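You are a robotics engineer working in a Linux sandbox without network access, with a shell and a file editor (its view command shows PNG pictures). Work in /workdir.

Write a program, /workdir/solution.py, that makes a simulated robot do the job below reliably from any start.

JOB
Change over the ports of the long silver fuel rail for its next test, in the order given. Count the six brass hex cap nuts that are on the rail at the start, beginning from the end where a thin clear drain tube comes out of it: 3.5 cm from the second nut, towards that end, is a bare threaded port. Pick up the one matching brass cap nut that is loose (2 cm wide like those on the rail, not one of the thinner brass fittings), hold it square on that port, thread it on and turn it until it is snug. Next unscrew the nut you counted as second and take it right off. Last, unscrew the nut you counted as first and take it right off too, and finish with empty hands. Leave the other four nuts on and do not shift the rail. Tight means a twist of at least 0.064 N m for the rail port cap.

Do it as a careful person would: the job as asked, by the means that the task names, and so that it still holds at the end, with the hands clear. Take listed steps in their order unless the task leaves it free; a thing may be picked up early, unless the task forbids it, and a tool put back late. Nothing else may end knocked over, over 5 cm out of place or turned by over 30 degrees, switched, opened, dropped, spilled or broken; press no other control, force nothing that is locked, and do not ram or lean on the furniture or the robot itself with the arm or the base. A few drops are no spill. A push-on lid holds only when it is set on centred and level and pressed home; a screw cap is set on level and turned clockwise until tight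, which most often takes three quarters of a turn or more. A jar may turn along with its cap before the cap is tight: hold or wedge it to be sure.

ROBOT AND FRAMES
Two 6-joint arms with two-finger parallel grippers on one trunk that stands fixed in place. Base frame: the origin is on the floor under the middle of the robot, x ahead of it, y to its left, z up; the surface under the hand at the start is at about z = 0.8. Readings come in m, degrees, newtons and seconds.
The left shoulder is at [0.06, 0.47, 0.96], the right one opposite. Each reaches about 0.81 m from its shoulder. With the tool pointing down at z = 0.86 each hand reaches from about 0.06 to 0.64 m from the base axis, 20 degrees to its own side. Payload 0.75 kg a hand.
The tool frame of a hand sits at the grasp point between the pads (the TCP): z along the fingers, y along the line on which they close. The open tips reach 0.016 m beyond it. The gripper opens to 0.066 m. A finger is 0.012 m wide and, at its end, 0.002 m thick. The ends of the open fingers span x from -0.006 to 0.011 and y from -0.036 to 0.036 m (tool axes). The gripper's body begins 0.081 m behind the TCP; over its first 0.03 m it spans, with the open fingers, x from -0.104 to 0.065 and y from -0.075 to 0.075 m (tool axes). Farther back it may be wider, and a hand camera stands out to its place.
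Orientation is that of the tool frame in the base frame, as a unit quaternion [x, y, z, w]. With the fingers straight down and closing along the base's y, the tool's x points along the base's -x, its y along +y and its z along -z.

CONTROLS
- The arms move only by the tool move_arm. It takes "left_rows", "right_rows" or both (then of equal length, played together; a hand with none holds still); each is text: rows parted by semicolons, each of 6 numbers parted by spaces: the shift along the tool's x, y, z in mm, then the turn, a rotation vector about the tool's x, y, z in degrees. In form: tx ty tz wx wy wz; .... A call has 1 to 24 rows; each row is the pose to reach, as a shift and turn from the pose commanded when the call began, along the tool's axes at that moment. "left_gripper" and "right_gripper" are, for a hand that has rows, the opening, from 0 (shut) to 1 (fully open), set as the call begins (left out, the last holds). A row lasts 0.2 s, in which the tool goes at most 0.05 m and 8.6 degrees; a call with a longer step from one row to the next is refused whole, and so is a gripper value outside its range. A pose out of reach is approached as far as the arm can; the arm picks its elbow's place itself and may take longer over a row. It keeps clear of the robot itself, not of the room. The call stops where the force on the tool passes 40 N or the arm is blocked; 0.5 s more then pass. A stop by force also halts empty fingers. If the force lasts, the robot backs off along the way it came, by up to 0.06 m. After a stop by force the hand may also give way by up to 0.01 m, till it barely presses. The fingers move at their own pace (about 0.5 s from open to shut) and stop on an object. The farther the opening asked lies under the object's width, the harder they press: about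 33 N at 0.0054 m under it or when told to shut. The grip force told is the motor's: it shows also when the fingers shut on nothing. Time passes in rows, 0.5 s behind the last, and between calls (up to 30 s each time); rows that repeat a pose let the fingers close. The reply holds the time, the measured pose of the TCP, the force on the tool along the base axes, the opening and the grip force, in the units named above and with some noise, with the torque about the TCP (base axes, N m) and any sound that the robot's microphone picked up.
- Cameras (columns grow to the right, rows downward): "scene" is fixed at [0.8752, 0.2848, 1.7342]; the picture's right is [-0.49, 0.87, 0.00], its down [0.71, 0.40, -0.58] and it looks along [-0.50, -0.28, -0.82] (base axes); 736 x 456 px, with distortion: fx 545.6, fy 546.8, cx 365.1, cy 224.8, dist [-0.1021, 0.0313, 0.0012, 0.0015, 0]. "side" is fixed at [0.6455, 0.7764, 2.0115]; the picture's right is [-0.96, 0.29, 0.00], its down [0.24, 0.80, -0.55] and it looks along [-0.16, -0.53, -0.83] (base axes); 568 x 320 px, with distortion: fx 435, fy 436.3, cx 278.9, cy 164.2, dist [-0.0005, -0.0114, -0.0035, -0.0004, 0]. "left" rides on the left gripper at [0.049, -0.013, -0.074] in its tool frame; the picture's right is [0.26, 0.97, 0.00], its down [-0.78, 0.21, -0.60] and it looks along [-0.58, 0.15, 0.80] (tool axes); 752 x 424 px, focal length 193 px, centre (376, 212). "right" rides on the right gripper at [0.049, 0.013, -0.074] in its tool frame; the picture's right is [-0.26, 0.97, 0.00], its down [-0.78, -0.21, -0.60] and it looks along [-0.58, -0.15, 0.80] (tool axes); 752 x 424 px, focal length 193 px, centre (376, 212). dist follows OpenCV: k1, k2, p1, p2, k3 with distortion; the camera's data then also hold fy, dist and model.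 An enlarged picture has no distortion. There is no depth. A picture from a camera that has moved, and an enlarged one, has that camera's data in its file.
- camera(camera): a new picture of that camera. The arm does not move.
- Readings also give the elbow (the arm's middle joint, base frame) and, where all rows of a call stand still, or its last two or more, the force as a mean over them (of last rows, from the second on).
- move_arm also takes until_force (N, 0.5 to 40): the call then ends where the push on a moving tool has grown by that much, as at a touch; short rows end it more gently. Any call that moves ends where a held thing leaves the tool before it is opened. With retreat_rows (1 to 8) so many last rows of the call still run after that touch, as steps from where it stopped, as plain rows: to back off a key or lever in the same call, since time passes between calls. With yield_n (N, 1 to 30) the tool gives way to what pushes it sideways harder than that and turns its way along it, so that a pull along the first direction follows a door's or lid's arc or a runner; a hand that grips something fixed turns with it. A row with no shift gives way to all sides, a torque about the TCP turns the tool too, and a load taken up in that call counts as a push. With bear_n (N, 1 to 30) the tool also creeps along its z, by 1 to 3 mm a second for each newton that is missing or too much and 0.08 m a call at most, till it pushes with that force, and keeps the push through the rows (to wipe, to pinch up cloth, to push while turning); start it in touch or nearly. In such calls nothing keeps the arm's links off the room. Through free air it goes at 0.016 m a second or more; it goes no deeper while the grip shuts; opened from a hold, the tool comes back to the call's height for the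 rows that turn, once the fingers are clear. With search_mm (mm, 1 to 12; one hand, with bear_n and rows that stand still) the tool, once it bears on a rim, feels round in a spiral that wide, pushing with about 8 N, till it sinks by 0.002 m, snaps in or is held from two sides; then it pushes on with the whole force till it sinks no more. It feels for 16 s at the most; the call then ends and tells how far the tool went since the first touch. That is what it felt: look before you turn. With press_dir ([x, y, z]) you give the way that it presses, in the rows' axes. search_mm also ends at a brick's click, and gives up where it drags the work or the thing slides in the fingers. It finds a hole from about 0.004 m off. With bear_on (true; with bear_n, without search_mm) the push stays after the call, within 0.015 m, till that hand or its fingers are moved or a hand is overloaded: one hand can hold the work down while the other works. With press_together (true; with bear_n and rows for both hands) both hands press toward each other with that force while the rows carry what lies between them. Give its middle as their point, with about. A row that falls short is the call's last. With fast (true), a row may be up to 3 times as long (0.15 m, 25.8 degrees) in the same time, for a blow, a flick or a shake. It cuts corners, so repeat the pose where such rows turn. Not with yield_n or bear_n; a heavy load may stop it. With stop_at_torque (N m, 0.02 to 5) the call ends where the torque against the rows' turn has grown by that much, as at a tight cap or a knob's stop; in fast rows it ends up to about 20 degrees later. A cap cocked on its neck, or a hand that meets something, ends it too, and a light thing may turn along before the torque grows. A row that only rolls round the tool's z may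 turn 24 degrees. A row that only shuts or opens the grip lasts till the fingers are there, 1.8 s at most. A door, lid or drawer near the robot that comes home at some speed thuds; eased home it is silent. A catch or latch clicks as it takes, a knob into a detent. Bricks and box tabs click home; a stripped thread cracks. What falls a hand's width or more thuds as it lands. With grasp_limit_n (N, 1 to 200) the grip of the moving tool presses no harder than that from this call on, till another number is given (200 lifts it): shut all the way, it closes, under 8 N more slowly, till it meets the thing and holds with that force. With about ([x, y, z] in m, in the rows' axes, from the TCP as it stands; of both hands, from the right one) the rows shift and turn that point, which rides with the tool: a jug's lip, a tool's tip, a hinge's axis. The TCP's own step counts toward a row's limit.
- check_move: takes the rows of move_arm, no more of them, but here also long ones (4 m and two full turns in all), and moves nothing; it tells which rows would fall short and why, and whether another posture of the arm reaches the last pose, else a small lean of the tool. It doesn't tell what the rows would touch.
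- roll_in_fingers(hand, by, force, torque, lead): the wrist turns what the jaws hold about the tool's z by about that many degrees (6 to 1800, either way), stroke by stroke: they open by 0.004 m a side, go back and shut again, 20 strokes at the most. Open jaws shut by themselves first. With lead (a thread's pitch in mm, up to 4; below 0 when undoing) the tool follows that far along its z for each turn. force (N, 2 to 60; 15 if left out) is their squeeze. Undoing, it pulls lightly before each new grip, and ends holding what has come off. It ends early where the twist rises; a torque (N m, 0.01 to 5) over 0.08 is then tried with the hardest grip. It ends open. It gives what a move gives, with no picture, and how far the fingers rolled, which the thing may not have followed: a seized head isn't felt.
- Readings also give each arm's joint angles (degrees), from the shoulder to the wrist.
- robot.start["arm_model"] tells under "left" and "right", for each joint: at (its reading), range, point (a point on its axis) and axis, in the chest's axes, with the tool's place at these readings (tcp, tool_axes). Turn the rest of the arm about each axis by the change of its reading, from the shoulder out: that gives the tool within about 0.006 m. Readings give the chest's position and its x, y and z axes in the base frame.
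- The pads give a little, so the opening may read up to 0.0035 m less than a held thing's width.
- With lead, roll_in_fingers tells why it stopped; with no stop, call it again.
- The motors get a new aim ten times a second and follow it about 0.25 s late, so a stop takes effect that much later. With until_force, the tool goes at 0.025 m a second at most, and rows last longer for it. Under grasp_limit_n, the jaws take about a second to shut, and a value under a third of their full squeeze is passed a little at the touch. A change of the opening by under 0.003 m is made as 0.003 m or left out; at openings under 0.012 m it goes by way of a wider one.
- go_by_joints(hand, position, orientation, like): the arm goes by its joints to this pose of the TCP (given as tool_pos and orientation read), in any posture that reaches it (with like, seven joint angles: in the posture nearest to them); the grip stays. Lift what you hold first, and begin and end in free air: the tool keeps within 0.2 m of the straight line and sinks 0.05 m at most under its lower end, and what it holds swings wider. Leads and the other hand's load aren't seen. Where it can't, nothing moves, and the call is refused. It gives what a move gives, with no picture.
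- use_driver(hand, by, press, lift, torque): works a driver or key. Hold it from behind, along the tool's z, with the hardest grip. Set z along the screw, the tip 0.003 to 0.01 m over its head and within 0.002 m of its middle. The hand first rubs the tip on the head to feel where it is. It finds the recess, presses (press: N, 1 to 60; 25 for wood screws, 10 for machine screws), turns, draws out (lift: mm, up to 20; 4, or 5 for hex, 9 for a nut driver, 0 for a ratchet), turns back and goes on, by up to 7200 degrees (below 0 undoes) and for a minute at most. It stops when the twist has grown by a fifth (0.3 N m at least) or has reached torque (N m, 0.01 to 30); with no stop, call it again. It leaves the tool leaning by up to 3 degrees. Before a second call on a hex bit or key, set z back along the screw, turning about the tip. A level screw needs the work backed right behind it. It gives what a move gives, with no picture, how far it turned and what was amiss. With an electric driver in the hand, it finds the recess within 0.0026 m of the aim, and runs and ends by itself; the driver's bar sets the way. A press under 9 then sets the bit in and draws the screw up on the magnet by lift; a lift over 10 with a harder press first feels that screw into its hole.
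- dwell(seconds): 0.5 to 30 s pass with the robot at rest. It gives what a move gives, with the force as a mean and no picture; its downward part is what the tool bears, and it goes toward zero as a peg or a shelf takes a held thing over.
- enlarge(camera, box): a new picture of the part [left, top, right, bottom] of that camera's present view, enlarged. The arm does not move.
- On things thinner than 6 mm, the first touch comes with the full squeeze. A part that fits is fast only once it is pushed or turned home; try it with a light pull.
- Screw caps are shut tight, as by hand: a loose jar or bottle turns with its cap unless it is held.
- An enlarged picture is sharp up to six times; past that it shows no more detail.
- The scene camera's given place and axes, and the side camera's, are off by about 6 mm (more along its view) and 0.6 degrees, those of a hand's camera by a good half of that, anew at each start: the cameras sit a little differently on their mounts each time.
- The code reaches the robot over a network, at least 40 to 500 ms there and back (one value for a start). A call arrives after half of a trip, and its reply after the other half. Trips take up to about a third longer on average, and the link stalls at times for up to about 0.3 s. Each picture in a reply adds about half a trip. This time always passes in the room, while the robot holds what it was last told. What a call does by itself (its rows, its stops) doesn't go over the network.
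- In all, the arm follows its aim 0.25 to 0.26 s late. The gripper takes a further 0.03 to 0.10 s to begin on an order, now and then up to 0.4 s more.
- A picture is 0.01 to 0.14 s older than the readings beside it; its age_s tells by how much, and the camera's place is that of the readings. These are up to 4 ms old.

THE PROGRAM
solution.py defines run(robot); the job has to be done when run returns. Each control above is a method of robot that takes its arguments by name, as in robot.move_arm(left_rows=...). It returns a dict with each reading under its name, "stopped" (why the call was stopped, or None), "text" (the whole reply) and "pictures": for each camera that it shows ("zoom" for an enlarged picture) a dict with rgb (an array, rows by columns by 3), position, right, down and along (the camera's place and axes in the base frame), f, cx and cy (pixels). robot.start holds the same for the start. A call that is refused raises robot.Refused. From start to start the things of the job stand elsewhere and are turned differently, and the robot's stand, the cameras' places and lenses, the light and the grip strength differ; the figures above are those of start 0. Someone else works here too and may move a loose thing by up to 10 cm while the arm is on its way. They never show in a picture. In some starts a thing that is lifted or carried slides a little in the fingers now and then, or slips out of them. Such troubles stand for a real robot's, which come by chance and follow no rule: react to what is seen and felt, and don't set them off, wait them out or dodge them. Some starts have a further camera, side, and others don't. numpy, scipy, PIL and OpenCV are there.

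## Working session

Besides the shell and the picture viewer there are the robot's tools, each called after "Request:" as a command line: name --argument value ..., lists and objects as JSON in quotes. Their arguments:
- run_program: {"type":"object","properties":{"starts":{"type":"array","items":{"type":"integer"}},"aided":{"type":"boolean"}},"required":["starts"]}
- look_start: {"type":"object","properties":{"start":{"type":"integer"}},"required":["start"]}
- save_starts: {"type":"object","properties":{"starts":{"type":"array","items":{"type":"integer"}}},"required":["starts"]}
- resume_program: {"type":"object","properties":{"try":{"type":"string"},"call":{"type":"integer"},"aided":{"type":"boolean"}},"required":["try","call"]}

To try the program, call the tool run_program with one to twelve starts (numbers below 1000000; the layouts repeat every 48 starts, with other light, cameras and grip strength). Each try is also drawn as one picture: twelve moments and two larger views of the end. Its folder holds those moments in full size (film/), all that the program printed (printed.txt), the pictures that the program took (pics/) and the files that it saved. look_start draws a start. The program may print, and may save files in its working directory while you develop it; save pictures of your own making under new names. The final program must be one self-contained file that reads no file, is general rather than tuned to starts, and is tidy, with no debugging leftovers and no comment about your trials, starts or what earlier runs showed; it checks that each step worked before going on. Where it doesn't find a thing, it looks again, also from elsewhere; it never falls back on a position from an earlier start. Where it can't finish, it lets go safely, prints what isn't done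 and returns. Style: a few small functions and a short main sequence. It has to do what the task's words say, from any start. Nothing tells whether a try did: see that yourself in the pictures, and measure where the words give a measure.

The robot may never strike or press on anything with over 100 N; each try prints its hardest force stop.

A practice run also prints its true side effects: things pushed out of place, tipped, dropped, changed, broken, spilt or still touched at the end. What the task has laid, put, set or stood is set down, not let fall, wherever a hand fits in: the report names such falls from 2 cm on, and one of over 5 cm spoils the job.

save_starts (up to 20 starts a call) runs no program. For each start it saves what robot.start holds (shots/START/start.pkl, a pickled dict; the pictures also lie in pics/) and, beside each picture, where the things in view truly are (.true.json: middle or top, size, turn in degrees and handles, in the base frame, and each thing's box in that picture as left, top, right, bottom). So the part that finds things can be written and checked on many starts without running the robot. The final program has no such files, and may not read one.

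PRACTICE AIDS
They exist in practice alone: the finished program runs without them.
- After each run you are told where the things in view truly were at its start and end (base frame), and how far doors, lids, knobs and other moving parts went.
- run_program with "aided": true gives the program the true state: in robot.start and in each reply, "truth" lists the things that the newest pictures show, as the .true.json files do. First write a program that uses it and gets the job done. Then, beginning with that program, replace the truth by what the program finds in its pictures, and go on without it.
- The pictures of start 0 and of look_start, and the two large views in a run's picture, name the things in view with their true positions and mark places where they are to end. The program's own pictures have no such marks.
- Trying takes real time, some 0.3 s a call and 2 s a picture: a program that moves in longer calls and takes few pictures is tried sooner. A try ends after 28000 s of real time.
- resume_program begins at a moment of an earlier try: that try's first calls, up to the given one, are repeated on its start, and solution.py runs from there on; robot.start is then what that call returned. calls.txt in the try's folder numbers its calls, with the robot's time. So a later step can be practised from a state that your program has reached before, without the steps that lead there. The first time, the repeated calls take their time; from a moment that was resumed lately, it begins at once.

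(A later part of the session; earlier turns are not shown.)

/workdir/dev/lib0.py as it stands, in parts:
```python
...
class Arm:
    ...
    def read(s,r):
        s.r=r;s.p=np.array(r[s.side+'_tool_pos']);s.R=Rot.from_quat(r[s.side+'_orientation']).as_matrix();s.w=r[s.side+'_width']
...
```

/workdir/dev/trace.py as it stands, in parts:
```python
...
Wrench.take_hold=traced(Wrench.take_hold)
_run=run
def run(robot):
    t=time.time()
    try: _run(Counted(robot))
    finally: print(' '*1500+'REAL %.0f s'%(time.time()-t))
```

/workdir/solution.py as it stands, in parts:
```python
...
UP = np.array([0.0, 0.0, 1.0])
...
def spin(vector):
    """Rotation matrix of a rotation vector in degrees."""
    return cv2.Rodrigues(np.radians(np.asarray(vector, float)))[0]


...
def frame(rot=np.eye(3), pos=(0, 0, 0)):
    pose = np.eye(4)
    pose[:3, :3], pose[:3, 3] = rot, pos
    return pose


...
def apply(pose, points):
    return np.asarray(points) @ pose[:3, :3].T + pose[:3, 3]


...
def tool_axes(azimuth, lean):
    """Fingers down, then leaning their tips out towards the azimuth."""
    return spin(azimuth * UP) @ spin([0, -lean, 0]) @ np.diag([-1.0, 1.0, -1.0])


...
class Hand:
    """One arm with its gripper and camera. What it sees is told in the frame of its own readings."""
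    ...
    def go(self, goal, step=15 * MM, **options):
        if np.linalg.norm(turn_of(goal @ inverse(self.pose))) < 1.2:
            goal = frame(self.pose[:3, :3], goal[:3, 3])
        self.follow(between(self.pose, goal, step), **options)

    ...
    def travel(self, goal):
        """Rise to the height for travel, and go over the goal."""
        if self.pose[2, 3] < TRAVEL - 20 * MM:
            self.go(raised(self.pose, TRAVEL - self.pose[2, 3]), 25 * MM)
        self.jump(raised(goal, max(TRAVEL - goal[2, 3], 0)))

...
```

```bash
cd /workdir && cat > dev/e10.py <<'EOF'
def run(robot):
    hands = [Hand(robot, side) for side in ("left", "right")]
    h=hands[0];az=-40;R=spin(az*UP)
    for lean in (0,45):
        def at(b,z=.93):
            p=frame(tool_axes(az,lean),[0,0,z]);w=apply(p,h.chain.wrist);dz=w[2]-h.chain.shoulder[2]
            r=np.sqrt((h.chain.span*np.cos(np.radians(b)))**2-dz**2)
            p[:2,3]=(h.chain.shoulder+r*R[:,0]-w)[:2];return p
        h.travel(at(36));h.go(at(36))
        for b in (30,24,20,17,14,11,8,5,8,11,14,17,20,24,30):
            h.go(at(b));print('###',lean,b,np.array(h.reply['left_ft_force'])@R,'STOP' if h.reply['stopped'] else '',(h.pose-at(b))[:3,3]@R*1000)
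    h.travel(h.home)
EOF
sed -i "s/' '\*1500+'REAL/'REAL/" dev/trace.py; cat src/[a-f]_*.py dev/e10.py dev/trace.py > solution.py
python3 - <<'EOF'
s=open('/workdir/dev/trace.py').read()
s=s.replace("_run=run\n","""_run=run
import builtins
LOGF=open('log.txt','w')
def print(*a):
    builtins.print(*a,file=LOGF,flush=True)
""").replace("finally: print('REAL","finally: builtins.print('REAL")
open('/workdir/dev/trace.py','w').write(s)
EOF
cat src/[a-f]_*.py dev/e10.py dev/trace.py > solution.py
```

```text
(no output)
```

Request:
run_program --starts '[28,19]' --aided true

```text
start 28: the program ran to its end; ended at 54 s after 43 calls; force stops 1, the hardest at 40 N; side effects: none; picture: runs/013_start28/film.png
truly, at the start (base frame, m): fuel rail assembly middle [0.498, -0.061, 0.844], turned 0.0 degrees; rail port cap middle [0.35, -0.1, 0.811], turned -90.0 degrees; holder drain tube middle [0.521, -0.094, 0.845]; rail port cap middle [0.579, 0.151, 0.879], turned 0.0 degrees; rail port cap middle [0.581, -0.179, 0.879], turned 0.0 degrees; rail port cap middle [0.581, -0.215, 0.879], turned 0.0 degrees; rail port cap middle [0.58, -0.03, 0.879], turned 0.0 degrees; rail port cap middle [0.582, -0.292, 0.879], turned 0.0 degrees; rail port cap middle [0.582, -0.328, 0.879], turned 0.0 degrees
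truly, at the end (base frame, m): fuel rail assembly middle [0.498, -0.061, 0.844], turned 0.0 degrees; rail port cap middle [0.582, -0.328, 0.879], turned 0.0 degrees; rail port cap middle [0.582, -0.292, 0.879], turned 0.0 degrees; socket latch button middle [0.65, -0.615, 0.883], slid to -0.0 (shut 0.0, open 0.004); rail port cap middle [0.581, -0.215, 0.879], turned 0.0 degrees; rail port cap middle [0.581, -0.179, 0.879], turned 0.0 degrees; clip jaw lever middle [0.685, 0.44, 0.804], turned to -0.0 degrees (shut 0.0, open 26.0); crocodile clip middle [0.685, 0.427, 0.804], turned -90.0 degrees; rail port cap middle [0.579, 0.151, 0.879], turned 0.0 degrees; rail port cap middle [0.35, -0.1, 0.811], turned -90.0 degrees; clip jaw lever middle [0.72, 0.446, 0.804], turned to -0.0 degrees (shut 0.0, open 26.0); crocodile clip middle [0.726, 0.437, 0.804], turned -90.0 degrees; two-clip lead middle [0.704, 0.327, 0.802]; test key middle [0.658, -0.739, 0.863], slid to -0.0 (shut 0.0, open 0.002)
truly, parts that move: clip jaw lever turns from 0 (shut) to 26 (open) degrees: -0 at the start, -0 to -0 on the way, -0 at the end; clip jaw lever turns from 0 (shut) to 26 (open) degrees: -0 at the start, -0 to -0 on the way, -0 at the end; socket latch button slides from 0 (shut) to 4 (open) mm: -0 at the start, -0 to -0 on the way, -0 at the end; test key slides from 0 (shut) to 2 (open) mm: -0 at the start, -0 to -0 on the way, -0 at the end
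REAL 36 s

start 19: the program ran to its end; ended at 55 s after 43 calls; force stops 0; side effects: none; picture: runs/013_start19/film.png
truly, at the start (base frame, m): fuel rail assembly middle [0.523, -0.013, 0.844], turned -4.0 degrees; rail port cap middle [0.35, -0.1, 0.811], turned -90.0 degrees; rail port cap middle [0.618, 0.193, 0.879], turned -4.0 degrees; rail port cap middle [0.607, 0.012, 0.879], turned -4.0 degrees; holder drain tube middle [0.543, -0.047, 0.845]; rail port cap middle [0.598, -0.136, 0.879], turned -4.0 degrees; rail port cap middle [0.596, -0.172, 0.879], turned -4.0 degrees; rail port cap middle [0.591, -0.249, 0.879], turned -4.0 degrees; two-clip lead housing middle [0.701, 0.216, 0.808], turned -179.0 degrees; rail port cap middle [0.589, -0.285, 0.879], turned -4.0 degrees; two-clip lead middle [0.705, 0.327, 0.802]; two-clip lead middle [0.711, 0.325, 0.803]; A15 lead housing middle [0.738, 0.222, 0.808], turned -180.0 degrees
truly, at the end (base frame, m): fuel rail assembly middle [0.523, -0.013, 0.844], turned -4.0 degrees; rail port cap middle [0.589, -0.285, 0.879], turned -4.0 degrees; rail port cap middle [0.591, -0.249, 0.879], turned -4.0 degrees; socket latch button middle [0.65, -0.615, 0.883], slid to -0.0 (shut 0.0, open 0.004); clip jaw lever middle [0.685, 0.44, 0.804], turned to -0.0 degrees (shut 0.0, open 26.0); crocodile clip middle [0.685, 0.427, 0.804], turned -90.0 degrees; rail port cap middle [0.618, 0.193, 0.879], turned -4.0 degrees; rail port cap middle [0.596, -0.172, 0.879], turned -4.0 degrees; rail port cap middle [0.35, -0.1, 0.811], turned -90.0 degrees; clip jaw lever middle [0.72, 0.446, 0.804], turned to -0.0 degrees (shut 0.0, open 26.0); rail port cap middle [0.598, -0.136, 0.879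], turned -4.0 degrees; crocodile clip middle [0.726, 0.437, 0.804], turned -90.0 degrees; test key middle [0.658, -0.739, 0.863], slid to -0.0 (shut 0.0, open 0.002); two-clip lead middle [0.705, 0.327, 0.802]
truly, parts that move: clip jaw lever turns from 0 (shut) to 26 (open) degrees: -0 at the start, -0 to -0 on the way, -0 at the end; clip jaw lever turns from 0 (shut) to 26 (open) degrees: -0 at the start, -0 to -0 on the way, -0 at the end; socket latch button slides from 0 (shut) to 4 (open) mm: -0 at the start, -0 to -0 on the way, -0 at the end; test key slides from 0 (shut) to 2 (open) mm: -0 at the start, -0 to -0 on the way, -0 at the end
REAL 36 s
```

```bash
cd /workdir && paste <(grep '###' runs/013_start28/log.txt) <(grep '###' runs/013_start19/log.txt)
```

```text
### 0 30 [-21.9  -1.6  -3.9]  [-1.2  4.6 -2.5]	### 0 30 [-20.2  -0.4  -3.8]  [-2.5 -0.4 -5. ]
### 0 24 [-25.5   0.2  -4.8]  [-0.8 -2.1  0. ]	### 0 24 [-25.2  -1.4  -4.8]  [0.5 0.3 0.7]
### 0 20 [-28.6  -0.1  -5.3]  [0.7 0.9 0.1]	### 0 20 [-28.2   0.1  -5.8]  [ 0.4 -0.   0.2]
### 0 17 [-29.8   0.1  -5.7]  [-1.  -1.1 -0.8]	### 0 17 [-30.   -1.3  -5.6]  [ 0.3 -0.3  0. ]
### 0 14 [-32.7  -0.3  -6.3]  [ 0.4 -0.1  0.6]	### 0 14 [-31.4  -1.   -6.4]  [0.1 0.7 0.3]
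### 0 11 [-34.1  -0.   -7.9]  [ 0.5  0.3 -0.2]	### 0 11 [-33.1  -0.4  -6.1]  [0.8 0.  0.1]
### 0 8 [-33.5   0.2  -6.1]  [ 0.4 -0.7  0. ]	### 0 8 [-33.    0.5  -6.8]  [-1.3 -0.3  0.2]
### 0 5 [-30.   -0.3  -5.1]  [-0.2 -0.2 -0.3]	### 0 5 [-26.2  -0.4  -4.7]  [ 0.7 -0.1  0.7]
### 0 8 [36.9 -0.5  3.2]  [0.6 1.6 1.1]	### 0 8 [28.4  0.4  1.8]  [0.9 1.  0.4]
### 0 11 [38.5 -0.2  4.6]  [ 0.3 -1.1  0.7]	### 0 11 [37.3  0.7  5.2]  [ 0.7 -1.   1.2]
### 0 14 [39.  -0.3  2.9]  [ -0.1   1.4 -16.4]	### 0 14 [35.7 -0.2  3.8]  [ 0.4 -0.5 -0.5]
### 0 17 [34.5  0.1  3.6]  [0.6 0.2 0.3]	### 0 17 [33.1 -0.6  3.5]  [-0.2  0.4  0.1]
### 0 20 [32.6  0.3  3.4]  [ 0.9 -0.2  0.9]	### 0 20 [31.5  0.6  3.3]  [ 0.5  0.2 -0.4]
### 0 24 [29.9  0.2  3. ]  [ 0.3 -0.4  0.3]	### 0 24 [28.5  0.8  2.4]  [-1.5 -0.2  0.2]
### 0 30 [25.  -1.1  0.9]  [-0.9  1.6  0.5]	### 0 30 [22.5 -0.8  1.1]  [ 0.9  0.4 -0.7]
### 45 30 [-23.5   0.4  -1.3]  [-2.3 -0.5 -3.4]	### 45 30 [-22.4   0.5  -0.9]  [-0.9 -0.2 -2.4]
### 45 24 [-26.6  -0.8  -1. ]  [-0.7  0.3 -1.2]	### 45 24 [-26.7  -1.1  -2.3]  [ 0.3 -0.3 -1.4]
### 45 20 [-29.5  -0.6  -2.3]  [-0.8 -1.8  0.2]	### 45 20 [-28.6  -1.4  -2.6]  [-0.2  0.3 -0.4]
### 45 17 [-33.2   0.7  -2.1]  [ 0.8  0.6 -0.2]	### 45 17 [-32.1   0.1  -2.4]  [ 0.4 -0.3 -0.4]
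### 45 14 [-35.1   0.7  -2.7]  [-0.1 -0.5  0.2]	### 45 14 [-35.9  -0.6  -3.3]  [ 0.8 -0.2  0.1]
### 45 11 [-36.1  -0.9  -3.4]  [ 0.3 -0.4 -1.1]	### 45 11 [-35.4  -1.2  -3.5]  [-1.3  0.4  0. ]
### 45 8 [-34.3  -1.   -2.6]  [-0.2  0.5 -0.2]	### 45 8 [-33.9   0.3  -3.3]  [0.6 0.1 0.5]
### 45 5 [-28.   -0.1  -0.8]  [-0.8  0.  -2.4]	### 45 5 [-29.1   1.2  -1.6]  [-0.4 -0.1 -0.7]
### 45 8 [30.7 -1.  -1.7]  [ 3.7 -1.   0.5]	### 45 8 [31.3 -0.3 -1.6]  [0.5 0.1 1.8]
### 45 11 [37.9 -0.4  1.2]  [0.4 1.5 4.8]	### 45 11 [40.  -0.7  1.5]  [0.1 0.  1.5]
### 45 14 [-14.9   1.1  -2.9] STOP [ -1.6  -1.7 -20.6]	### 45 14 [38.6  0.5 -0.3]  [ -0.5   0.4 -19.9]
### 45 17 [37.5  0.3 -1.1]  [  0.7   2.2 -20.4]	### 45 17 [36.7  0.3  0.1]  [ 0.3 -0.3  0.3]
### 45 20 [34.2  0.9 -0.8]  [-0.5 -1.7  0.8]	### 45 20 [33.3 -0.4 -0.3]  [-0.2  0.3  0.9]
### 45 24 [31.5  0.2 -0.8]  [1.  2.1 0.2]	### 45 24 [30.   0.4 -1.3]  [-0.4  0.2  1. ]
### 45 30 [25.9  0.1 -2.9]  [-1.3 -1.9  1.9]	### 45 30 [24.7  0.4 -1. ]  [2.  0.  0.4]
```

```bash
cd /workdir; ls; ls src dev runs; wc -l src/*; cat src/a_geom.py src/b_fit.py
```

```text
dev
pics
runs
shots
solution.py
src
start0
dev:
boxes.py
crops.py
dbg.py
e1.py
e10.py
e2.py
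e3.py
e4.py
e5.py
e6.py
e7.py
e8.py
e9.py
fing.py
fing2.py
kin.py
lib0.py
m.png
m2.png
mont.py
ov.py
rect.py
shape.py
shape2.py
t1.py
t2.py
t3.py
trace.py
tri.py
truth.py

runs:
003_start3
004_start3
005_start28
006_start3
007_start3
008_start12
008_start17
008_start5
008_start8
009_start3
010_start15
010_start28
011_start15
011_start28
012_start15
012_start28
013_start19
013_start28

src:
a_geom.py
b_fit.py
c_hand.py
d_rail.py
e_find.py
f_job.py
  111 src/a_geom.py
  182 src/b_fit.py
  201 src/c_hand.py
  115 src/d_rail.py
   67 src/e_find.py
  217 src/f_job.py
  893 total
"""Change over the fuel rail's ports: cap the bare port, then take off the second and first nuts."""
from contextlib import suppress
from itertools import permutations, product

import cv2
import numpy as np
from scipy.spatial.transform import Rotation

MM = 0.001
UP = np.array([0.0, 0.0, 1.0])


class Unfinished(Exception):
    """A step could not be done."""


# ---------------------------------------------------------------- geometry

def unit(v):
    return v / np.linalg.norm(v, axis=-1, keepdims=True)


def spin(vector):
    """Rotation matrix of a rotation vector in degrees."""
    return cv2.Rodrigues(np.radians(np.asarray(vector, float)))[0]


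def turn_of(rot):
    """Rotation vector, in degrees, of a rotation matrix."""
    return Rotation.from_matrix(rot[:3, :3]).as_rotvec(degrees=True)


def swing(a, b):
    """The least rotation that takes direction a to direction b."""
    axis = np.cross(a, b)
    return spin(unit(axis + 1e-12) * np.degrees(np.arctan2(np.linalg.norm(axis), a @ b)))


def frame(rot=np.eye(3), pos=(0, 0, 0)):
    pose = np.eye(4)
    pose[:3, :3], pose[:3, 3] = rot, pos
    return pose


def inverse(pose):
    return np.linalg.inv(pose)


def apply(pose, points):
    return np.asarray(points) @ pose[:3, :3].T + pose[:3, 3]


def about(rot, point):
    return frame(rot, point - rot @ point)


def raised(pose, height):
    return frame(pos=height * UP) @ pose


def heading(v):
    return np.degrees(np.arctan2(v[1], v[0]))


def wrap(angle, period=360):
    return (angle + period / 2) % period - period / 2


def angle_between(a, b):
    return np.degrees(np.arccos(np.clip(unit(a) @ unit(b), -1, 1)))


class View:
    """A picture without distortion, and the pose of its camera."""

    def __init__(self, rgb, lens, pose):
        self.rgb, self.lens, self.pose, self.eye = rgb, lens, pose, pose[:3, 3]

    @classmethod
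    def of(cls, pic):
        lens = np.array([[pic["f"], 0, pic["cx"]], [0, pic.get("fy", pic["f"]), pic["cy"]], [0, 0, 1]])
        rgb = np.ascontiguousarray(pic["rgb"], np.uint8)
        if pic.get("dist") is not None:
            rgb = cv2.undistort(rgb, lens, np.array(pic["dist"], float))
        axes = spin(turn_of(np.array([pic["right"], pic["down"], pic["along"]]).T))
        return cls(rgb, lens, frame(axes, pic["position"]))

    def pixels(self, points):
        p = apply(inverse(self.pose), points) @ self.lens.T
        return p[..., :2] / np.maximum(p[..., 2:], 1e-6)

    def rays(self, pixels):
        p = np.insert(np.asarray(pixels, float), 2, 1, axis=-1)
        return unit(p @ inverse(self.lens).T @ self.pose[:3, :3].T)

    def at_height(self, pixels, z):
        ray = self.rays(pixels)
        return self.eye + ray * (z - self.eye[2]) / np.minimum(ray[..., 2:], -1e-3)

    def aimed(self, point, half, grain):
        """The view turned to a point: `half` m to each side, `grain` m to the pixel."""
        n = int(half / grain)
        f = np.linalg.norm(point - self.eye) / grain
        lens = np.array([[f, 0, n], [0, f, n], [0, 0, 1]])
        rot = swing(self.pose[:3, 2], point - self.eye) @ self.pose[:3, :3]
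        soft = cv2.GaussianBlur(self.rgb, (0, 0), max(0.3, 0.4 * self.lens[0, 0] / f))
        warp = lens @ rot.T @ self.pose[:3, :3] @ inverse(self.lens)
        rgb = cv2.warpPerspective(soft, warp, (2 * n + 1, 2 * n + 1), borderMode=cv2.BORDER_REPLICATE)
        return View(rgb, lens, frame(rot, self.eye))


# ---------------------------------------------------------------- shapes (mm) and their fitting
# An edge is an array of rows: a point on it and the edge's direction there.

def ring(radius, z, n):
    a = np.arange(n) * 2 * np.pi / n
    return np.c_[radius * np.cos(a), radius * np.sin(a), np.full(n, z), -np.sin(a), np.cos(a), 0 * a]


def line(a, b, n):
    step = np.subtract(b, a)
    return np.c_[a + step * (np.arange(n)[:, None] + 0.5) / n, np.tile(unit(step), (n, 1))]


def outline(eye, low, high, n):
    """Both outlines of a cone between two (radius, z) circles."""
    slope = (high[0] - low[0]) / (high[1] - low[1])
    side = np.arccos(np.clip((low[0] + slope * (eye[2] - low[1])) / np.hypot(*eye[:2]), -1, 1))
    return np.vstack([line(*[[r * np.cos(a), r * np.sin(a), z] for r, z in (low, high)], n)
                      for a in np.arctan2(eye[1], eye[0]) + np.array([-side, side])])


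def in_profile(p, heights, radii):
    return np.hypot(p[..., 0], p[..., 1]) < np.interp(p[..., 2] + 0.1, heights, radii, 0, 0) - 0.15


class Nut:
    """Hex cap nut; the origin is under its middle, and x points out of a flat."""
    middle = np.array([0, 0, 12]) * MM
    yaws = range(0, 60, 10)

    @staticmethod
    def edges(eye):
        flat = [line([8.5, 4.9, 1], [8.5, 4.9, 12.1], 14)]
        flat += [line([8.5, y, corner], [8.5, 0, centre], 6)
                 for y in (-4.9, 4.9) for corner, centre in ((1, 0.25), (12.1, 12.85))]
        flats = [np.vstack(flat) @ np.kron(np.eye(2), spin(60 * k * UP)) for k in range(6)]
        return np.vstack(flats + [
            ring(2.1, 22, 24), ring(4.05, 21.5, 36), ring(4.05, 18.9, 36), ring(5.6, 18.5, 48),
            ring(7.95, 13.1, 48), outline(eye, (4.05, 18.9), (4.05, 21.5), 3),
            outline(eye, (7.95, 13.1), (7.25, 16.1), 3), outline(eye, (7.25, 16.1), (5.6, 18.5), 3)])

    @staticmethod
    def inside(p):
        normals = np.array([spin(60 * k * UP)[0] for k in range(3)])
        return (np.abs(p @ normals.T).max(-1) < 8.4) & in_profile(
            p, [0, 1, 12.1, 13.1, 16.1, 18.5, 18.9, 21.5, 22], [8.5, 9.8, 9.8, 7.95, 7.25, 5.6, 4.05, 4.05, 2.1])


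class Port:
    """Bare threaded port; the origin is where a seated nut has its own."""
    middle = np.array([0, 0, 4]) * MM
    yaws = [0]

    @staticmethod
    def edges(eye):
        return np.vstack([ring(3.42, 9.7, 36), ring(5.83, 9.7, 48), ring(6.54, -4.6, 48),
                          ring(9.48, -5.2, 60), outline(eye, (6.54, -4.6), (6.54, 8.85), 16)])

    @staticmethod
    def inside(p):
        return in_profile(p, [-13, -5.2, -4.6, 8.85, 9.7], [10.5, 9.48, 6.54, 6.54, 5.83])


class Fingers:
    """The two fingertips at a given opening, in the tool frame."""
    middle = np.array([3, 0, 8]) * MM
    yaws = [0]

    def __init__(self, width):
        self.half = width / MM / 2

    def edges(self, eye):
        y = self.half
        one = np.vstack([line([8.7, y, 16], [-1.15, y, 15.85], 16),
                         line([-1.15, y, 15.85], [-10.1, y + 2.4, -9.15], 24),
                         line([8.7, y + 1.65, 16], [12.6, y + 10.5, -4], 24)])
        return np.vstack([one, one * [1, -1, 1, 1, -1, 1]])

    def inside(self, p):
        x, y, back = p[..., 0], np.abs(p[..., 1]) - self.half, 16 - p[..., 2]
        return ((back > 0.2) & (x > -0.9 - 0.358 * back) & (x < 8.5 + 0.195 * back)
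                & (y > 0.2 + 0.096 * back) & (y < 1.4 + 0.443 * back))


def seen_edges(view, shape, pose, screens=()):
    """The shape's edges that neither it nor the screens, (shape, pose) pairs, hide."""
    edges = shape.edges(apply(inverse(pose), view.eye) / MM)
    points = apply(pose, edges[:, :3] * MM)
    sight = points[:, None] + unit(view.eye - points)[:, None] * np.geomspace(0.5, 50, 30)[:, None] * MM
    clear = np.ones(len(edges), bool)
    for solid, place in [(shape, pose), *screens]:
        clear &= ~solid.inside(apply(inverse(place), sight) / MM).any(1)
    return edges[clear]


def drawn(view, edges, pose):
    """Pixels of edge points, and the edges' normals in the picture."""
    at = view.pixels(apply(pose, edges[:, :3] * MM))
    along = view.pixels(apply(pose, (edges[:, :3] + 0.01 * edges[:, 3:]) * MM)) - at
    return at, unit(along[:, ::-1] * [1, -1] + 1e-12)


def sample(image, at):
    return cv2.remap(image, at.astype(np.float32), None, cv2.INTER_LINEAR)


def edge_field(rgb, blur):
    """Per pixel: the gradient's doubled direction (two numbers, 1 long on a clear edge) and strength."""
    soft = cv2.GaussianBlur(np.sqrt(rgb.astype(np.float32)), (0, 0), blur)
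    gx, gy = cv2.Sobel(soft, -1, 1, 0), cv2.Sobel(soft, -1, 0, 1)
    power = (gx * gx + gy * gy).sum(2)
    scale = power + max(1.0, 3 * np.percentile(power, 40))
    return np.dstack([(gx * gx - gy * gy).sum(2) / scale, (2 * gx * gy).sum(2) / scale, np.sqrt(power)])


def doubled(normals):
    return np.c_[normals[:, 0] ** 2 - normals[:, 1] ** 2, 2 * normals.prod(1)]


def rough_poses(view, shape, guess, reach, screens, size):
    """The poses within reach of the guess whose edges agree best with the picture."""
    grain, middle = 0.3 * MM, apply(guess, shape.middle)
    near = view.aimed(middle, size + reach, grain)
    field = cv2.GaussianBlur(edge_field(near.rgb, 0.7)[..., :2], (0, 0), 0.9)
    n, centre = int(size / grain), near.lens[0, 2]
    away = unit(middle - view.eye)
    found = []
    for yaw in shape.yaws:
        turned = guess @ frame(spin(yaw * UP))
        edges = seen_edges(near, shape, turned, screens if reach < 6 * MM else ())
        for depth in np.linspace(-reach, reach, 1 + 2 * int(reach / (4 * MM) + 1)):
            pose = frame(pos=depth * away) @ turned
            at, normals = drawn(near, edges, pose)
            at = np.clip(np.rint(at - centre + n).astype(int), 0, 2 * n)
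            pattern = np.zeros((2 * n + 1, 2 * n + 1, 2), np.float32)
            np.add.at(pattern, (at[:, 1], at[:, 0]), doubled(normals))
            _, score, _, best = cv2.minMaxLoc(cv2.matchTemplate(field, pattern, cv2.TM_CCORR))
            there = view.eye + near.rays(np.add(best, n)) * (np.linalg.norm(middle - view.eye) + depth)
            found.append((score / max(len(edges), 1), frame(pos=there - middle) @ turned))
    return [pose for _, pose in sorted(found, key=lambda item: -item[0])[:6]]


def refined(view, field, shape, pose, screens, give):
    """Pull the shape's edges onto the picture's; returns the agreement (up to 1) and the pose."""
    start = pose
    per_mm = view.lens[0, 0] * MM / np.linalg.norm(apply(pose, shape.middle) - view.eye)
    stiffness = np.array([0.02] * 3 + [1 / give] * 2 + [0.02 if shape is Nut else 1 / give])
    for count, span in enumerate([0.9, 0.8, 0.6, 0.5, 0.4, 0.3, 0.25, 0.2, 0.2, 0.2]):
        if count % 4 == 0:
            edges = seen_edges(view, shape, pose, screens)
        if len(edges) < 30:
            return 0.0, pose
        span = max(span * per_mm, 1.5)
        at, normals = drawn(view, edges, pose)
        steps = np.linspace(-span, span, 31)
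        got = sample(field, at[:, None] + normals[:, None] * steps[:, None])
        match = np.maximum((got[..., :2] * doubled(normals)[:, None]).sum(2), 0) ** 2
        best = (match * np.sqrt(got[..., 2]) * np.exp(-0.4 * (steps / span) ** 2)).argmax(1)
        trust = match[np.arange(len(best)), best] * (best % 30 > 0)

        def nudged(d):
            return pose @ frame(pos=d[:3] * MM) @ about(spin(d[3:]), shape.middle)

        slope = np.array([((view.pixels(apply(nudged(d), edges[:, :3] * MM)) - at) * normals).sum(1)
                          for d in 0.01 * np.eye(6)]).T / 0.01
        drift, move = np.r_[0, 0, 0, turn_of(inverse(start) @ pose)], np.zeros(6)
        for _ in range(4):
            weight = np.sqrt(trust / (1 + (3 * (steps[best] - slope @ move) / span) ** 2))
            move = np.linalg.lstsq(np.vstack([slope * weight[:, None], np.diag(stiffness)]),
                                   np.r_[steps[best] * weight, -stiffness * drift], rcond=None)[0]
        pose = nudged(move)
    at, normals = drawn(view, edges, pose)
    return float((sample(field, at[None])[0, :, :2] * doubled(normals)).sum(1).mean()), pose


def fit(view, shape, guess, reach, screens=(), give=5.0, size=17 * MM):
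    """Find a shape within `reach` m and some `give` degrees of a guess: (agreement, pose)."""
    field = edge_field(view.rgb, 1.0)
    return max((refined(view, field, shape, pose, screens, give)
                for pose in rough_poses(view, shape, guess, reach, screens, size)), key=lambda r: r[0])
```

```bash
cd /workdir; cat src/c_hand.py src/d_rail.py
```

```text
# ---------------------------------------------------------------- one arm

FULL_OPEN = 66 * MM
TRAVEL = 1.0


def tool_axes(azimuth, lean):
    """Fingers down, then leaning their tips out towards the azimuth."""
    return spin(azimuth * UP) @ spin([0, -lean, 0]) @ np.diag([-1.0, 1.0, -1.0])


def blend(a, b, t):
    return frame(spin(turn_of(b @ inverse(a)) * t) @ a[:3, :3], a[:3, 3] + (b - a)[:3, 3] * t)


def between(a, b, step, turn=7):
    n = int(max(np.linalg.norm((b - a)[:3, 3]) / step, np.linalg.norm(turn_of(b @ inverse(a))) / turn)) + 1
    return [blend(a, b, t) for t in np.arange(1, n + 1) / n]


class Chain:
    """Kinematics of one arm, from the robot's own model. Angles are in degrees."""

    def __init__(self, start, side):
        model = start["arm_model"][side]
        chest = frame(np.transpose(start["chest axes"]), start["chest position"])
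        used = np.linalg.norm(model["axis"], axis=1) > 0.5
        self.rest, self.range = np.array(model["at"])[used], np.array(model["range"])[used]
        self.points = apply(chest, model["point"])[used]
        self.axes = unit(np.array(model["axis"])[used] @ chest[:3, :3].T)
        tool = chest @ frame(np.transpose(model["tool_axes"]), model["tcp"])
        self.tool = frame(spin(turn_of(tool)), tool[:3, 3])
        self.shoulder, elbow, wrist = self.points[[1, 2, 4]]
        self.span = np.linalg.norm(elbow - self.shoulder) + np.linalg.norm(wrist - elbow)
        self.wrist = apply(inverse(self.tool), wrist)
        self.range[2, 0] = self.rest[2] - angle_between(elbow - self.shoulder, wrist - elbow) + 4

    def links(self, angles):
        moved = [frame()]
        for axis, point, angle in zip(self.axes, self.points, angles - self.rest):
            moved.append(moved[-1] @ about(spin(axis * angle), point))
        return moved

    def pose(self, angles):
        return self.links(angles)[-1] @ self.tool

    def within(self, goal, spare):
        out = apply(goal, self.wrist) - self.shoulder
        return frame(pos=unit(out) * min(self.span - spare - np.linalg.norm(out), 0)) @ goal

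    def solve(self, goal, angles):
        goal = self.within(goal, 1.5 * MM)
        for _ in range(25):
            links = self.links(angles)
            pose = links[-1] @ self.tool
            error = np.r_[(goal - pose)[:3, 3], np.radians(turn_of(goal @ inverse(pose)))]
            if np.linalg.norm(error) < 2e-5:
                break
            axes = np.array([link[:3, :3] @ axis for link, axis in zip(links, self.axes)])
            levers = [pose[:3, 3] - apply(link, point) for link, point in zip(links, self.points)]
            slope = np.c_[np.cross(axes, levers), axes]
            step = np.degrees(np.linalg.solve(slope @ slope.T + 1e-5 * np.eye(6), slope @ error))
            angles = np.clip(angles + step / max(1, np.abs(step).max() / 20), *self.range.T)
        return angles

    def reaches(self, pose):
        """Whether a pose leaves the elbow and the wrist bent and the shoulder off its stop."""
        out = apply(pose, self.wrist) - self.shoulder
        bend = np.degrees(np.arccos(min(np.linalg.norm(out) / self.span, 1)))
        slope = angle_between(out, UP)
        down, aside, _ = pose[:3, 2] @ spin(heading(out) * UP) @ spin([0, slope + bend, 0])
        return np.hypot(*out[:2]) > 0.2 and bend > 8 and slope - bend < 76 and (down > 0.2 or abs(aside) > 0.35)

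    def friction(self, pose):
        """How far each joint's aim must lead the joint to move it: one way, and the other way."""
        wrist, tip = np.linalg.norm((apply(pose, [self.wrist, [0, 0, 0]]) - self.shoulder)[:, :2], axis=1)
        return ([-0.16, -0.2 - 3.7 * wrist - tip, -0.9, -0.15, -0.1, -0.15], [0.16, -0.4, -0.3, 0.15, 0.15, 0.15])


class Hand:
    """One arm with its gripper and camera. What it sees is told in the frame of its own readings."""

    def __init__(self, robot, side):
        self.robot, self.side, self.tilt = robot, side, np.eye(3)
        self.chain = Chain(robot.start, side)
        self.note(robot.start)
        self.camera = View.of(robot.start["pictures"][side])
        self.mount = inverse(self.pose) @ self.camera.pose
        self.home = frame(tool_axes(0, 0), self.chain.shoulder + [0.29, 0, 0.09])
        self.jump(self.home)
        self.calibrate()

    def note(self, reply):
        self.reply, self.width = reply, reply[self.side + "_width"]
        self.pose = frame(self.tilt @ Rotation.from_quat(reply[self.side + "_orientation"]).as_matrix(),
                          reply[self.side + "_tool_pos"])

    def as_read(self, pose):
        return frame(self.tilt.T @ pose[:3, :3], pose[:3, 3])

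    def level(self, upright):
        """Correct the tool's tilt by a thing that is known to stand upright; returns that thing's pose."""
        righting = about(swing(upright[:3, 2], UP), self.pose[:3, 3])
        self.tilt, self.pose = righting[:3, :3] @ self.tilt, righting @ self.pose
        return righting @ upright

    def take_stock(self):
        self.angles = self.chain.solve(self.as_read(self.pose), np.delete(self.reply[self.side + "_joint angles"], 2))

    def jump(self, goal):
        """Go by the joints through free air, as near to the goal as is easily reached."""
        goal = self.chain.within(self.as_read(goal), 8 * MM)
        like = self.chain.solve(goal, np.array([heading(goal[:3, 3] - self.chain.shoulder), 30, 60, 0, 60, 0]))
        self.note(self.robot.go_by_joints(hand=self.side, position=goal[:3, 3].tolist(),
                                          orientation=Rotation.from_matrix(goal[:3, :3]).as_quat().tolist(),
                                          like=np.insert(like, 2, 0).tolist()))
        self.take_stock()
        self.aim = goal
        self.lead = np.clip(self.chain.solve(goal, self.angles) - self.angles, *self.chain.friction(goal))

    def command(self, aims, width=None, **options):
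        if width is not None:
            options[self.side + "_gripper"] = min(width / FULL_OPEN, 1.0)
        for first in range(0, len(aims), 24):
            batch = aims[first:first + 24]
            rows = [np.r_[row[:3, 3] / MM, turn_of(row)] for row in inverse(self.aim) @ np.array(batch)]
            options[self.side + "_rows"] = ";".join(" ".join(f"{v:.3f}" for v in row) for row in rows)
            self.note(self.robot.move_arm(**options))
            self.aim = batch[-1]
            if self.reply["stopped"]:
                self.take_stock()
                self.aim = self.chain.pose(self.angles + self.lead)
                return

    def follow(self, path, **options):
        """Take the tool along a path from where it is, each joint's aim leading it by its friction."""
        meant, aims = self.chain.pose(self.angles), [self.aim]
        for pose in path:
            pose = frame((meant @ inverse(self.pose) @ pose)[:3, :3], (meant - self.pose + pose)[:3, 3])
            step = self.chain.solve(pose, self.angles) - self.angles
            self.angles = self.angles + step
            self.lead = np.clip(self.lead + 15 * step, *self.chain.friction(pose))
            aims += between(aims[-1], self.chain.pose(self.angles + self.lead), 49 * MM, 8.5)
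        self.command(aims[1:], **options)

    def go(self, goal, step=15 * MM, **options):
        if np.linalg.norm(turn_of(goal @ inverse(self.pose))) < 1.2:
            goal = frame(self.pose[:3, :3], goal[:3, 3])
        self.follow(between(self.pose, goal, step), **options)

    def strain(self):
        """How far the tool is held back from where it is meant to be."""
        return (self.chain.pose(self.angles) - self.pose)[:3, 3]

    def relax(self):
        self.go(frame(pos=-self.strain()) @ self.pose)

    def travel(self, goal):
        """Rise to the height for travel, and go over the goal."""
        if self.pose[2, 3] < TRAVEL - 20 * MM:
            self.go(raised(self.pose, TRAVEL - self.pose[2, 3]), 25 * MM)
        self.jump(raised(goal, max(TRAVEL - goal[2, 3], 0)))

    def grip(self, width, force=200):
        self.command([self.aim], width, grasp_limit_n=force)

    def holds(self):
        return 13 * MM < self.width < 22 * MM

    def look(self, point, half):
        """An enlarged view of `half` m around a point."""
        wide = View(self.camera.rgb, self.camera.lens, self.pose @ self.mount)
        view = enlarged(self.robot, self.side, wide, point, half)
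        return View(view.rgb, view.lens, wide.pose)

    def see(self, guess, reach, shape=Nut, screens=(), give=5):
        """The pose of a nut, or another shape, within reach of a guess."""
        view = self.look(apply(guess, shape.middle), reach + 18 * MM)
        score, pose = fit(view, shape, guess, reach, [(Fingers(self.width), self.pose), *screens], give)
        if score < 0.45:
            raise Unfinished(f"the {self.side} hand lost sight of the {shape.__name__.lower()}")
        return pose

    def calibrate(self):
        """Find where the camera sits from the look of the open fingers."""
        self.grip(FULL_OPEN)
        fingers = Fingers(self.width)
        view = self.look(apply(self.pose, fingers.middle), 42 * MM)
        score, pose = fit(view, fingers, self.pose, 10 * MM, give=0.3, size=50 * MM)
        self.mount = inverse(pose) @ view.pose


def enlarged(robot, camera, wide, point, half):
    size = np.array(wide.rgb.shape[1::-1])
    depth = apply(inverse(wide.pose), point)[2]
    extent = size / 2 * np.clip(2 * half * wide.lens[0, 0] / depth / size[1], 1 / 6, 0.95)
    at = np.clip(wide.pixels(point), extent, size - extent)
    reply = robot.enlarge(camera=camera, box=[int(v) for v in np.r_[at - extent, at + extent]])
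    return View.of(reply["pictures"]["zoom"])


# ---------------------------------------------------------------- the rail, and how to get at it

TABLE = 0.8
NUTS = np.array([0, 181.7, 330.2, 366.3, 443.3, 479.5])   # mm along the rail, away from the drain end
PORT = NUTS[1] - 35
SEAT = 68                                                 # mm from the table up to a seated nut
OPEN = 25 * MM
ABOVE = 24 * MM
LEANS = (0, 10, 20, 25, 30, 35, 40, 45, 50, 55)


def brass_spots(view):
    """Pixels of small patches that are yellower than their surroundings, the clearest first."""
    light = np.log(view.rgb + np.float32(25))
    tint = np.clip(128 + 100 * (light - light[..., 2:]), 0, 255)
    red, green, _ = cv2.split(cv2.GaussianBlur(tint - cv2.medianBlur(tint.astype(np.uint8), 31), (0, 0), 1.6))
    brass = np.minimum(red, 2 * green) - 2 * np.maximum(green - red, 0)
    peaks = np.argwhere((brass == cv2.dilate(brass, np.ones((7, 7)))) & (brass > 10))
    return peaks[np.argsort(-brass[tuple(peaks.T)])[:40], ::-1]


def nut_row(view):
    """The rail's frame from the spacing of its nuts in a view, or None."""
    spots = view.at_height(brass_spots(view), TABLE + (SEAT + 16) * MM)
    best, found = 4.4, None
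    for a, b in permutations(spots, 2):
        for first, last in product(NUTS[:2], NUTS[2:]):
            if abs(np.linalg.norm(b - a) / MM / (last - first) - 1) < 0.05:
                row = a + (b - a) * (NUTS[:, None] - first) / (last - first)
                count = np.exp(-(np.linalg.norm(row[:, None] - spots, axis=2).min(1) / (8 * MM)) ** 2).sum()
                if count > best:
                    origin = row[1] - unit(b - a) * NUTS[1] * MM
                    best, found = count, frame(spin(heading(b - a) * UP), [*origin[:2], TABLE])
    return found


class Rail:
    """The rail on its holder. Its frame is on the table under the first nut, with x along the rail."""
    # Room that the hands keep out of (mm): x from, x to, y from, y to, height.
    ROOM = np.array([[-150, 575, -20, 20, 62], [-150, -50, -26, 44, 74], [-210, -45, 0, 330, 62],
                     [-20, 460, -78, 0, 45], [130, 325, -190, -20, 68], [124, 188, -192, -126, 96],
                     [237, 301, -192, -126, 96], [255, 285, -209, -180, 62]])

    def __init__(self, pose):
        self.pose = pose

    def seat(self, along):
        return self.pose @ frame(pos=np.array([along, 0, SEAT]) * MM)

    def hides(self, point, eye):
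        """Whether the line of sight to a point runs through a nut on the rail."""
        tops = apply(self.pose, np.array([[along, 0, SEAT + 16] for along in NUTS]) * MM)
        return np.linalg.norm(np.cross(tops - point, unit(eye - point)), axis=1).min() < 9 * MM

    def touches(self, points, spare=None):
        """Whether any of the points is in the rail's room, leaving out the nut at `spare`."""
        p = apply(inverse(self.pose), points)[:, None] / MM
        boxed = (p[..., :2] > self.ROOM[:, [0, 2]]).all(2) & (p < self.ROOM[:, [1, 3, 4]]).all(2)
        others = [[along, 0, SEAT] for along in (PORT, *NUTS) if along != spare]
        return (boxed.any() or in_profile(p - [-36, 0, SEAT], [-10, 13], [9, 9]).any()
                or in_profile(p - others, [-10, 13.5, 15, 19, 23.5], [11, 11, 9, 7.5, 5]).any())


def gripper_hull():
    """Points on the half-open fingers and on the gripper's body, in the tool frame."""
    back, x, y, side = np.reshape(np.meshgrid(np.arange(0, 73, 3), np.linspace(0, 1, 4),
                                              np.linspace(0, 1, 4), [-1, 1]), (4, -1))
    fingers = np.c_[-1.2 - 0.36 * back + x * (9.9 + 0.55 * back),
                    side * (8.5 + 0.1 * back + y * (OPEN / MM / 2 - 6.8 + 0.35 * back)), 16 - back]
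    body = list(product(np.linspace(-104, 25, 9), np.linspace(-75, 75, 11), [-81, -111]))
    camera = [[x, y, z] for x, z in ((40, -75), (53, -67), (65, -81), (55, -97)) for y in (-25, -8, 8, 25)]
    return np.vstack([fingers, body, camera]) * MM


HULL = gripper_hull()


def grasp(nut, azimuth, lean):
    """The pose of a tool that holds a nut's hexagon between its fingertips."""
    upright = frame(swing(UP, nut[:3, 2]), nut[:3, 3])
    pad = np.array([2 + lean / 30, 0, 13]) * MM
    return upright @ frame(tool_axes(azimuth, lean), (7 + 6.2 * np.sin(np.radians(lean))) * MM * UP) @ frame(pos=-pad)


def across_flats(nut, azimuth):
    """The nearest azimuth at which the fingers face two flats."""
    return azimuth - wrap(azimuth - heading(nut[:3, 0]) - 30, 60)


def can_hold(hand, rail, pose, spare=None):
    return (all(hand.chain.reaches(hand.as_read(raised(pose, height))) for height in (0, ABOVE))
            and not rail.touches(apply(pose, HULL), spare))


def free_arc(hand, rail, along, lean):
    """The ends of the longest run of azimuths from which a hand can hold a nut on the rail."""
    nut, runs = rail.seat(along), [[]]
    for azimuth in heading(nut[:3, 3] - hand.chain.shoulder) + np.arange(-66, 67, 3):
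        if can_hold(hand, rail, grasp(nut, azimuth, lean), along):
            runs[-1].append(azimuth)
        else:
            runs.append([])
    run = max(runs, key=len) or [0]
    return run[0], run[-1]


def best_stance(hands, rail, along):
    """The hand, lean and arc that give long strokes with little lean."""
    stances = [(hand, lean, free_arc(hand, rail, along, lean)) for hand in hands for lean in LEANS]
    stances = [stance for stance in stances if np.ptp(stance[2]) > 15]
    if not stances:
        raise Unfinished("no hand can turn the nut where the rail stands")
    return max(stances, key=lambda s: np.interp(np.ptp(s[2]), [0, 66, 120, 126], [0, 130, 135, 150]) - s[1])
```

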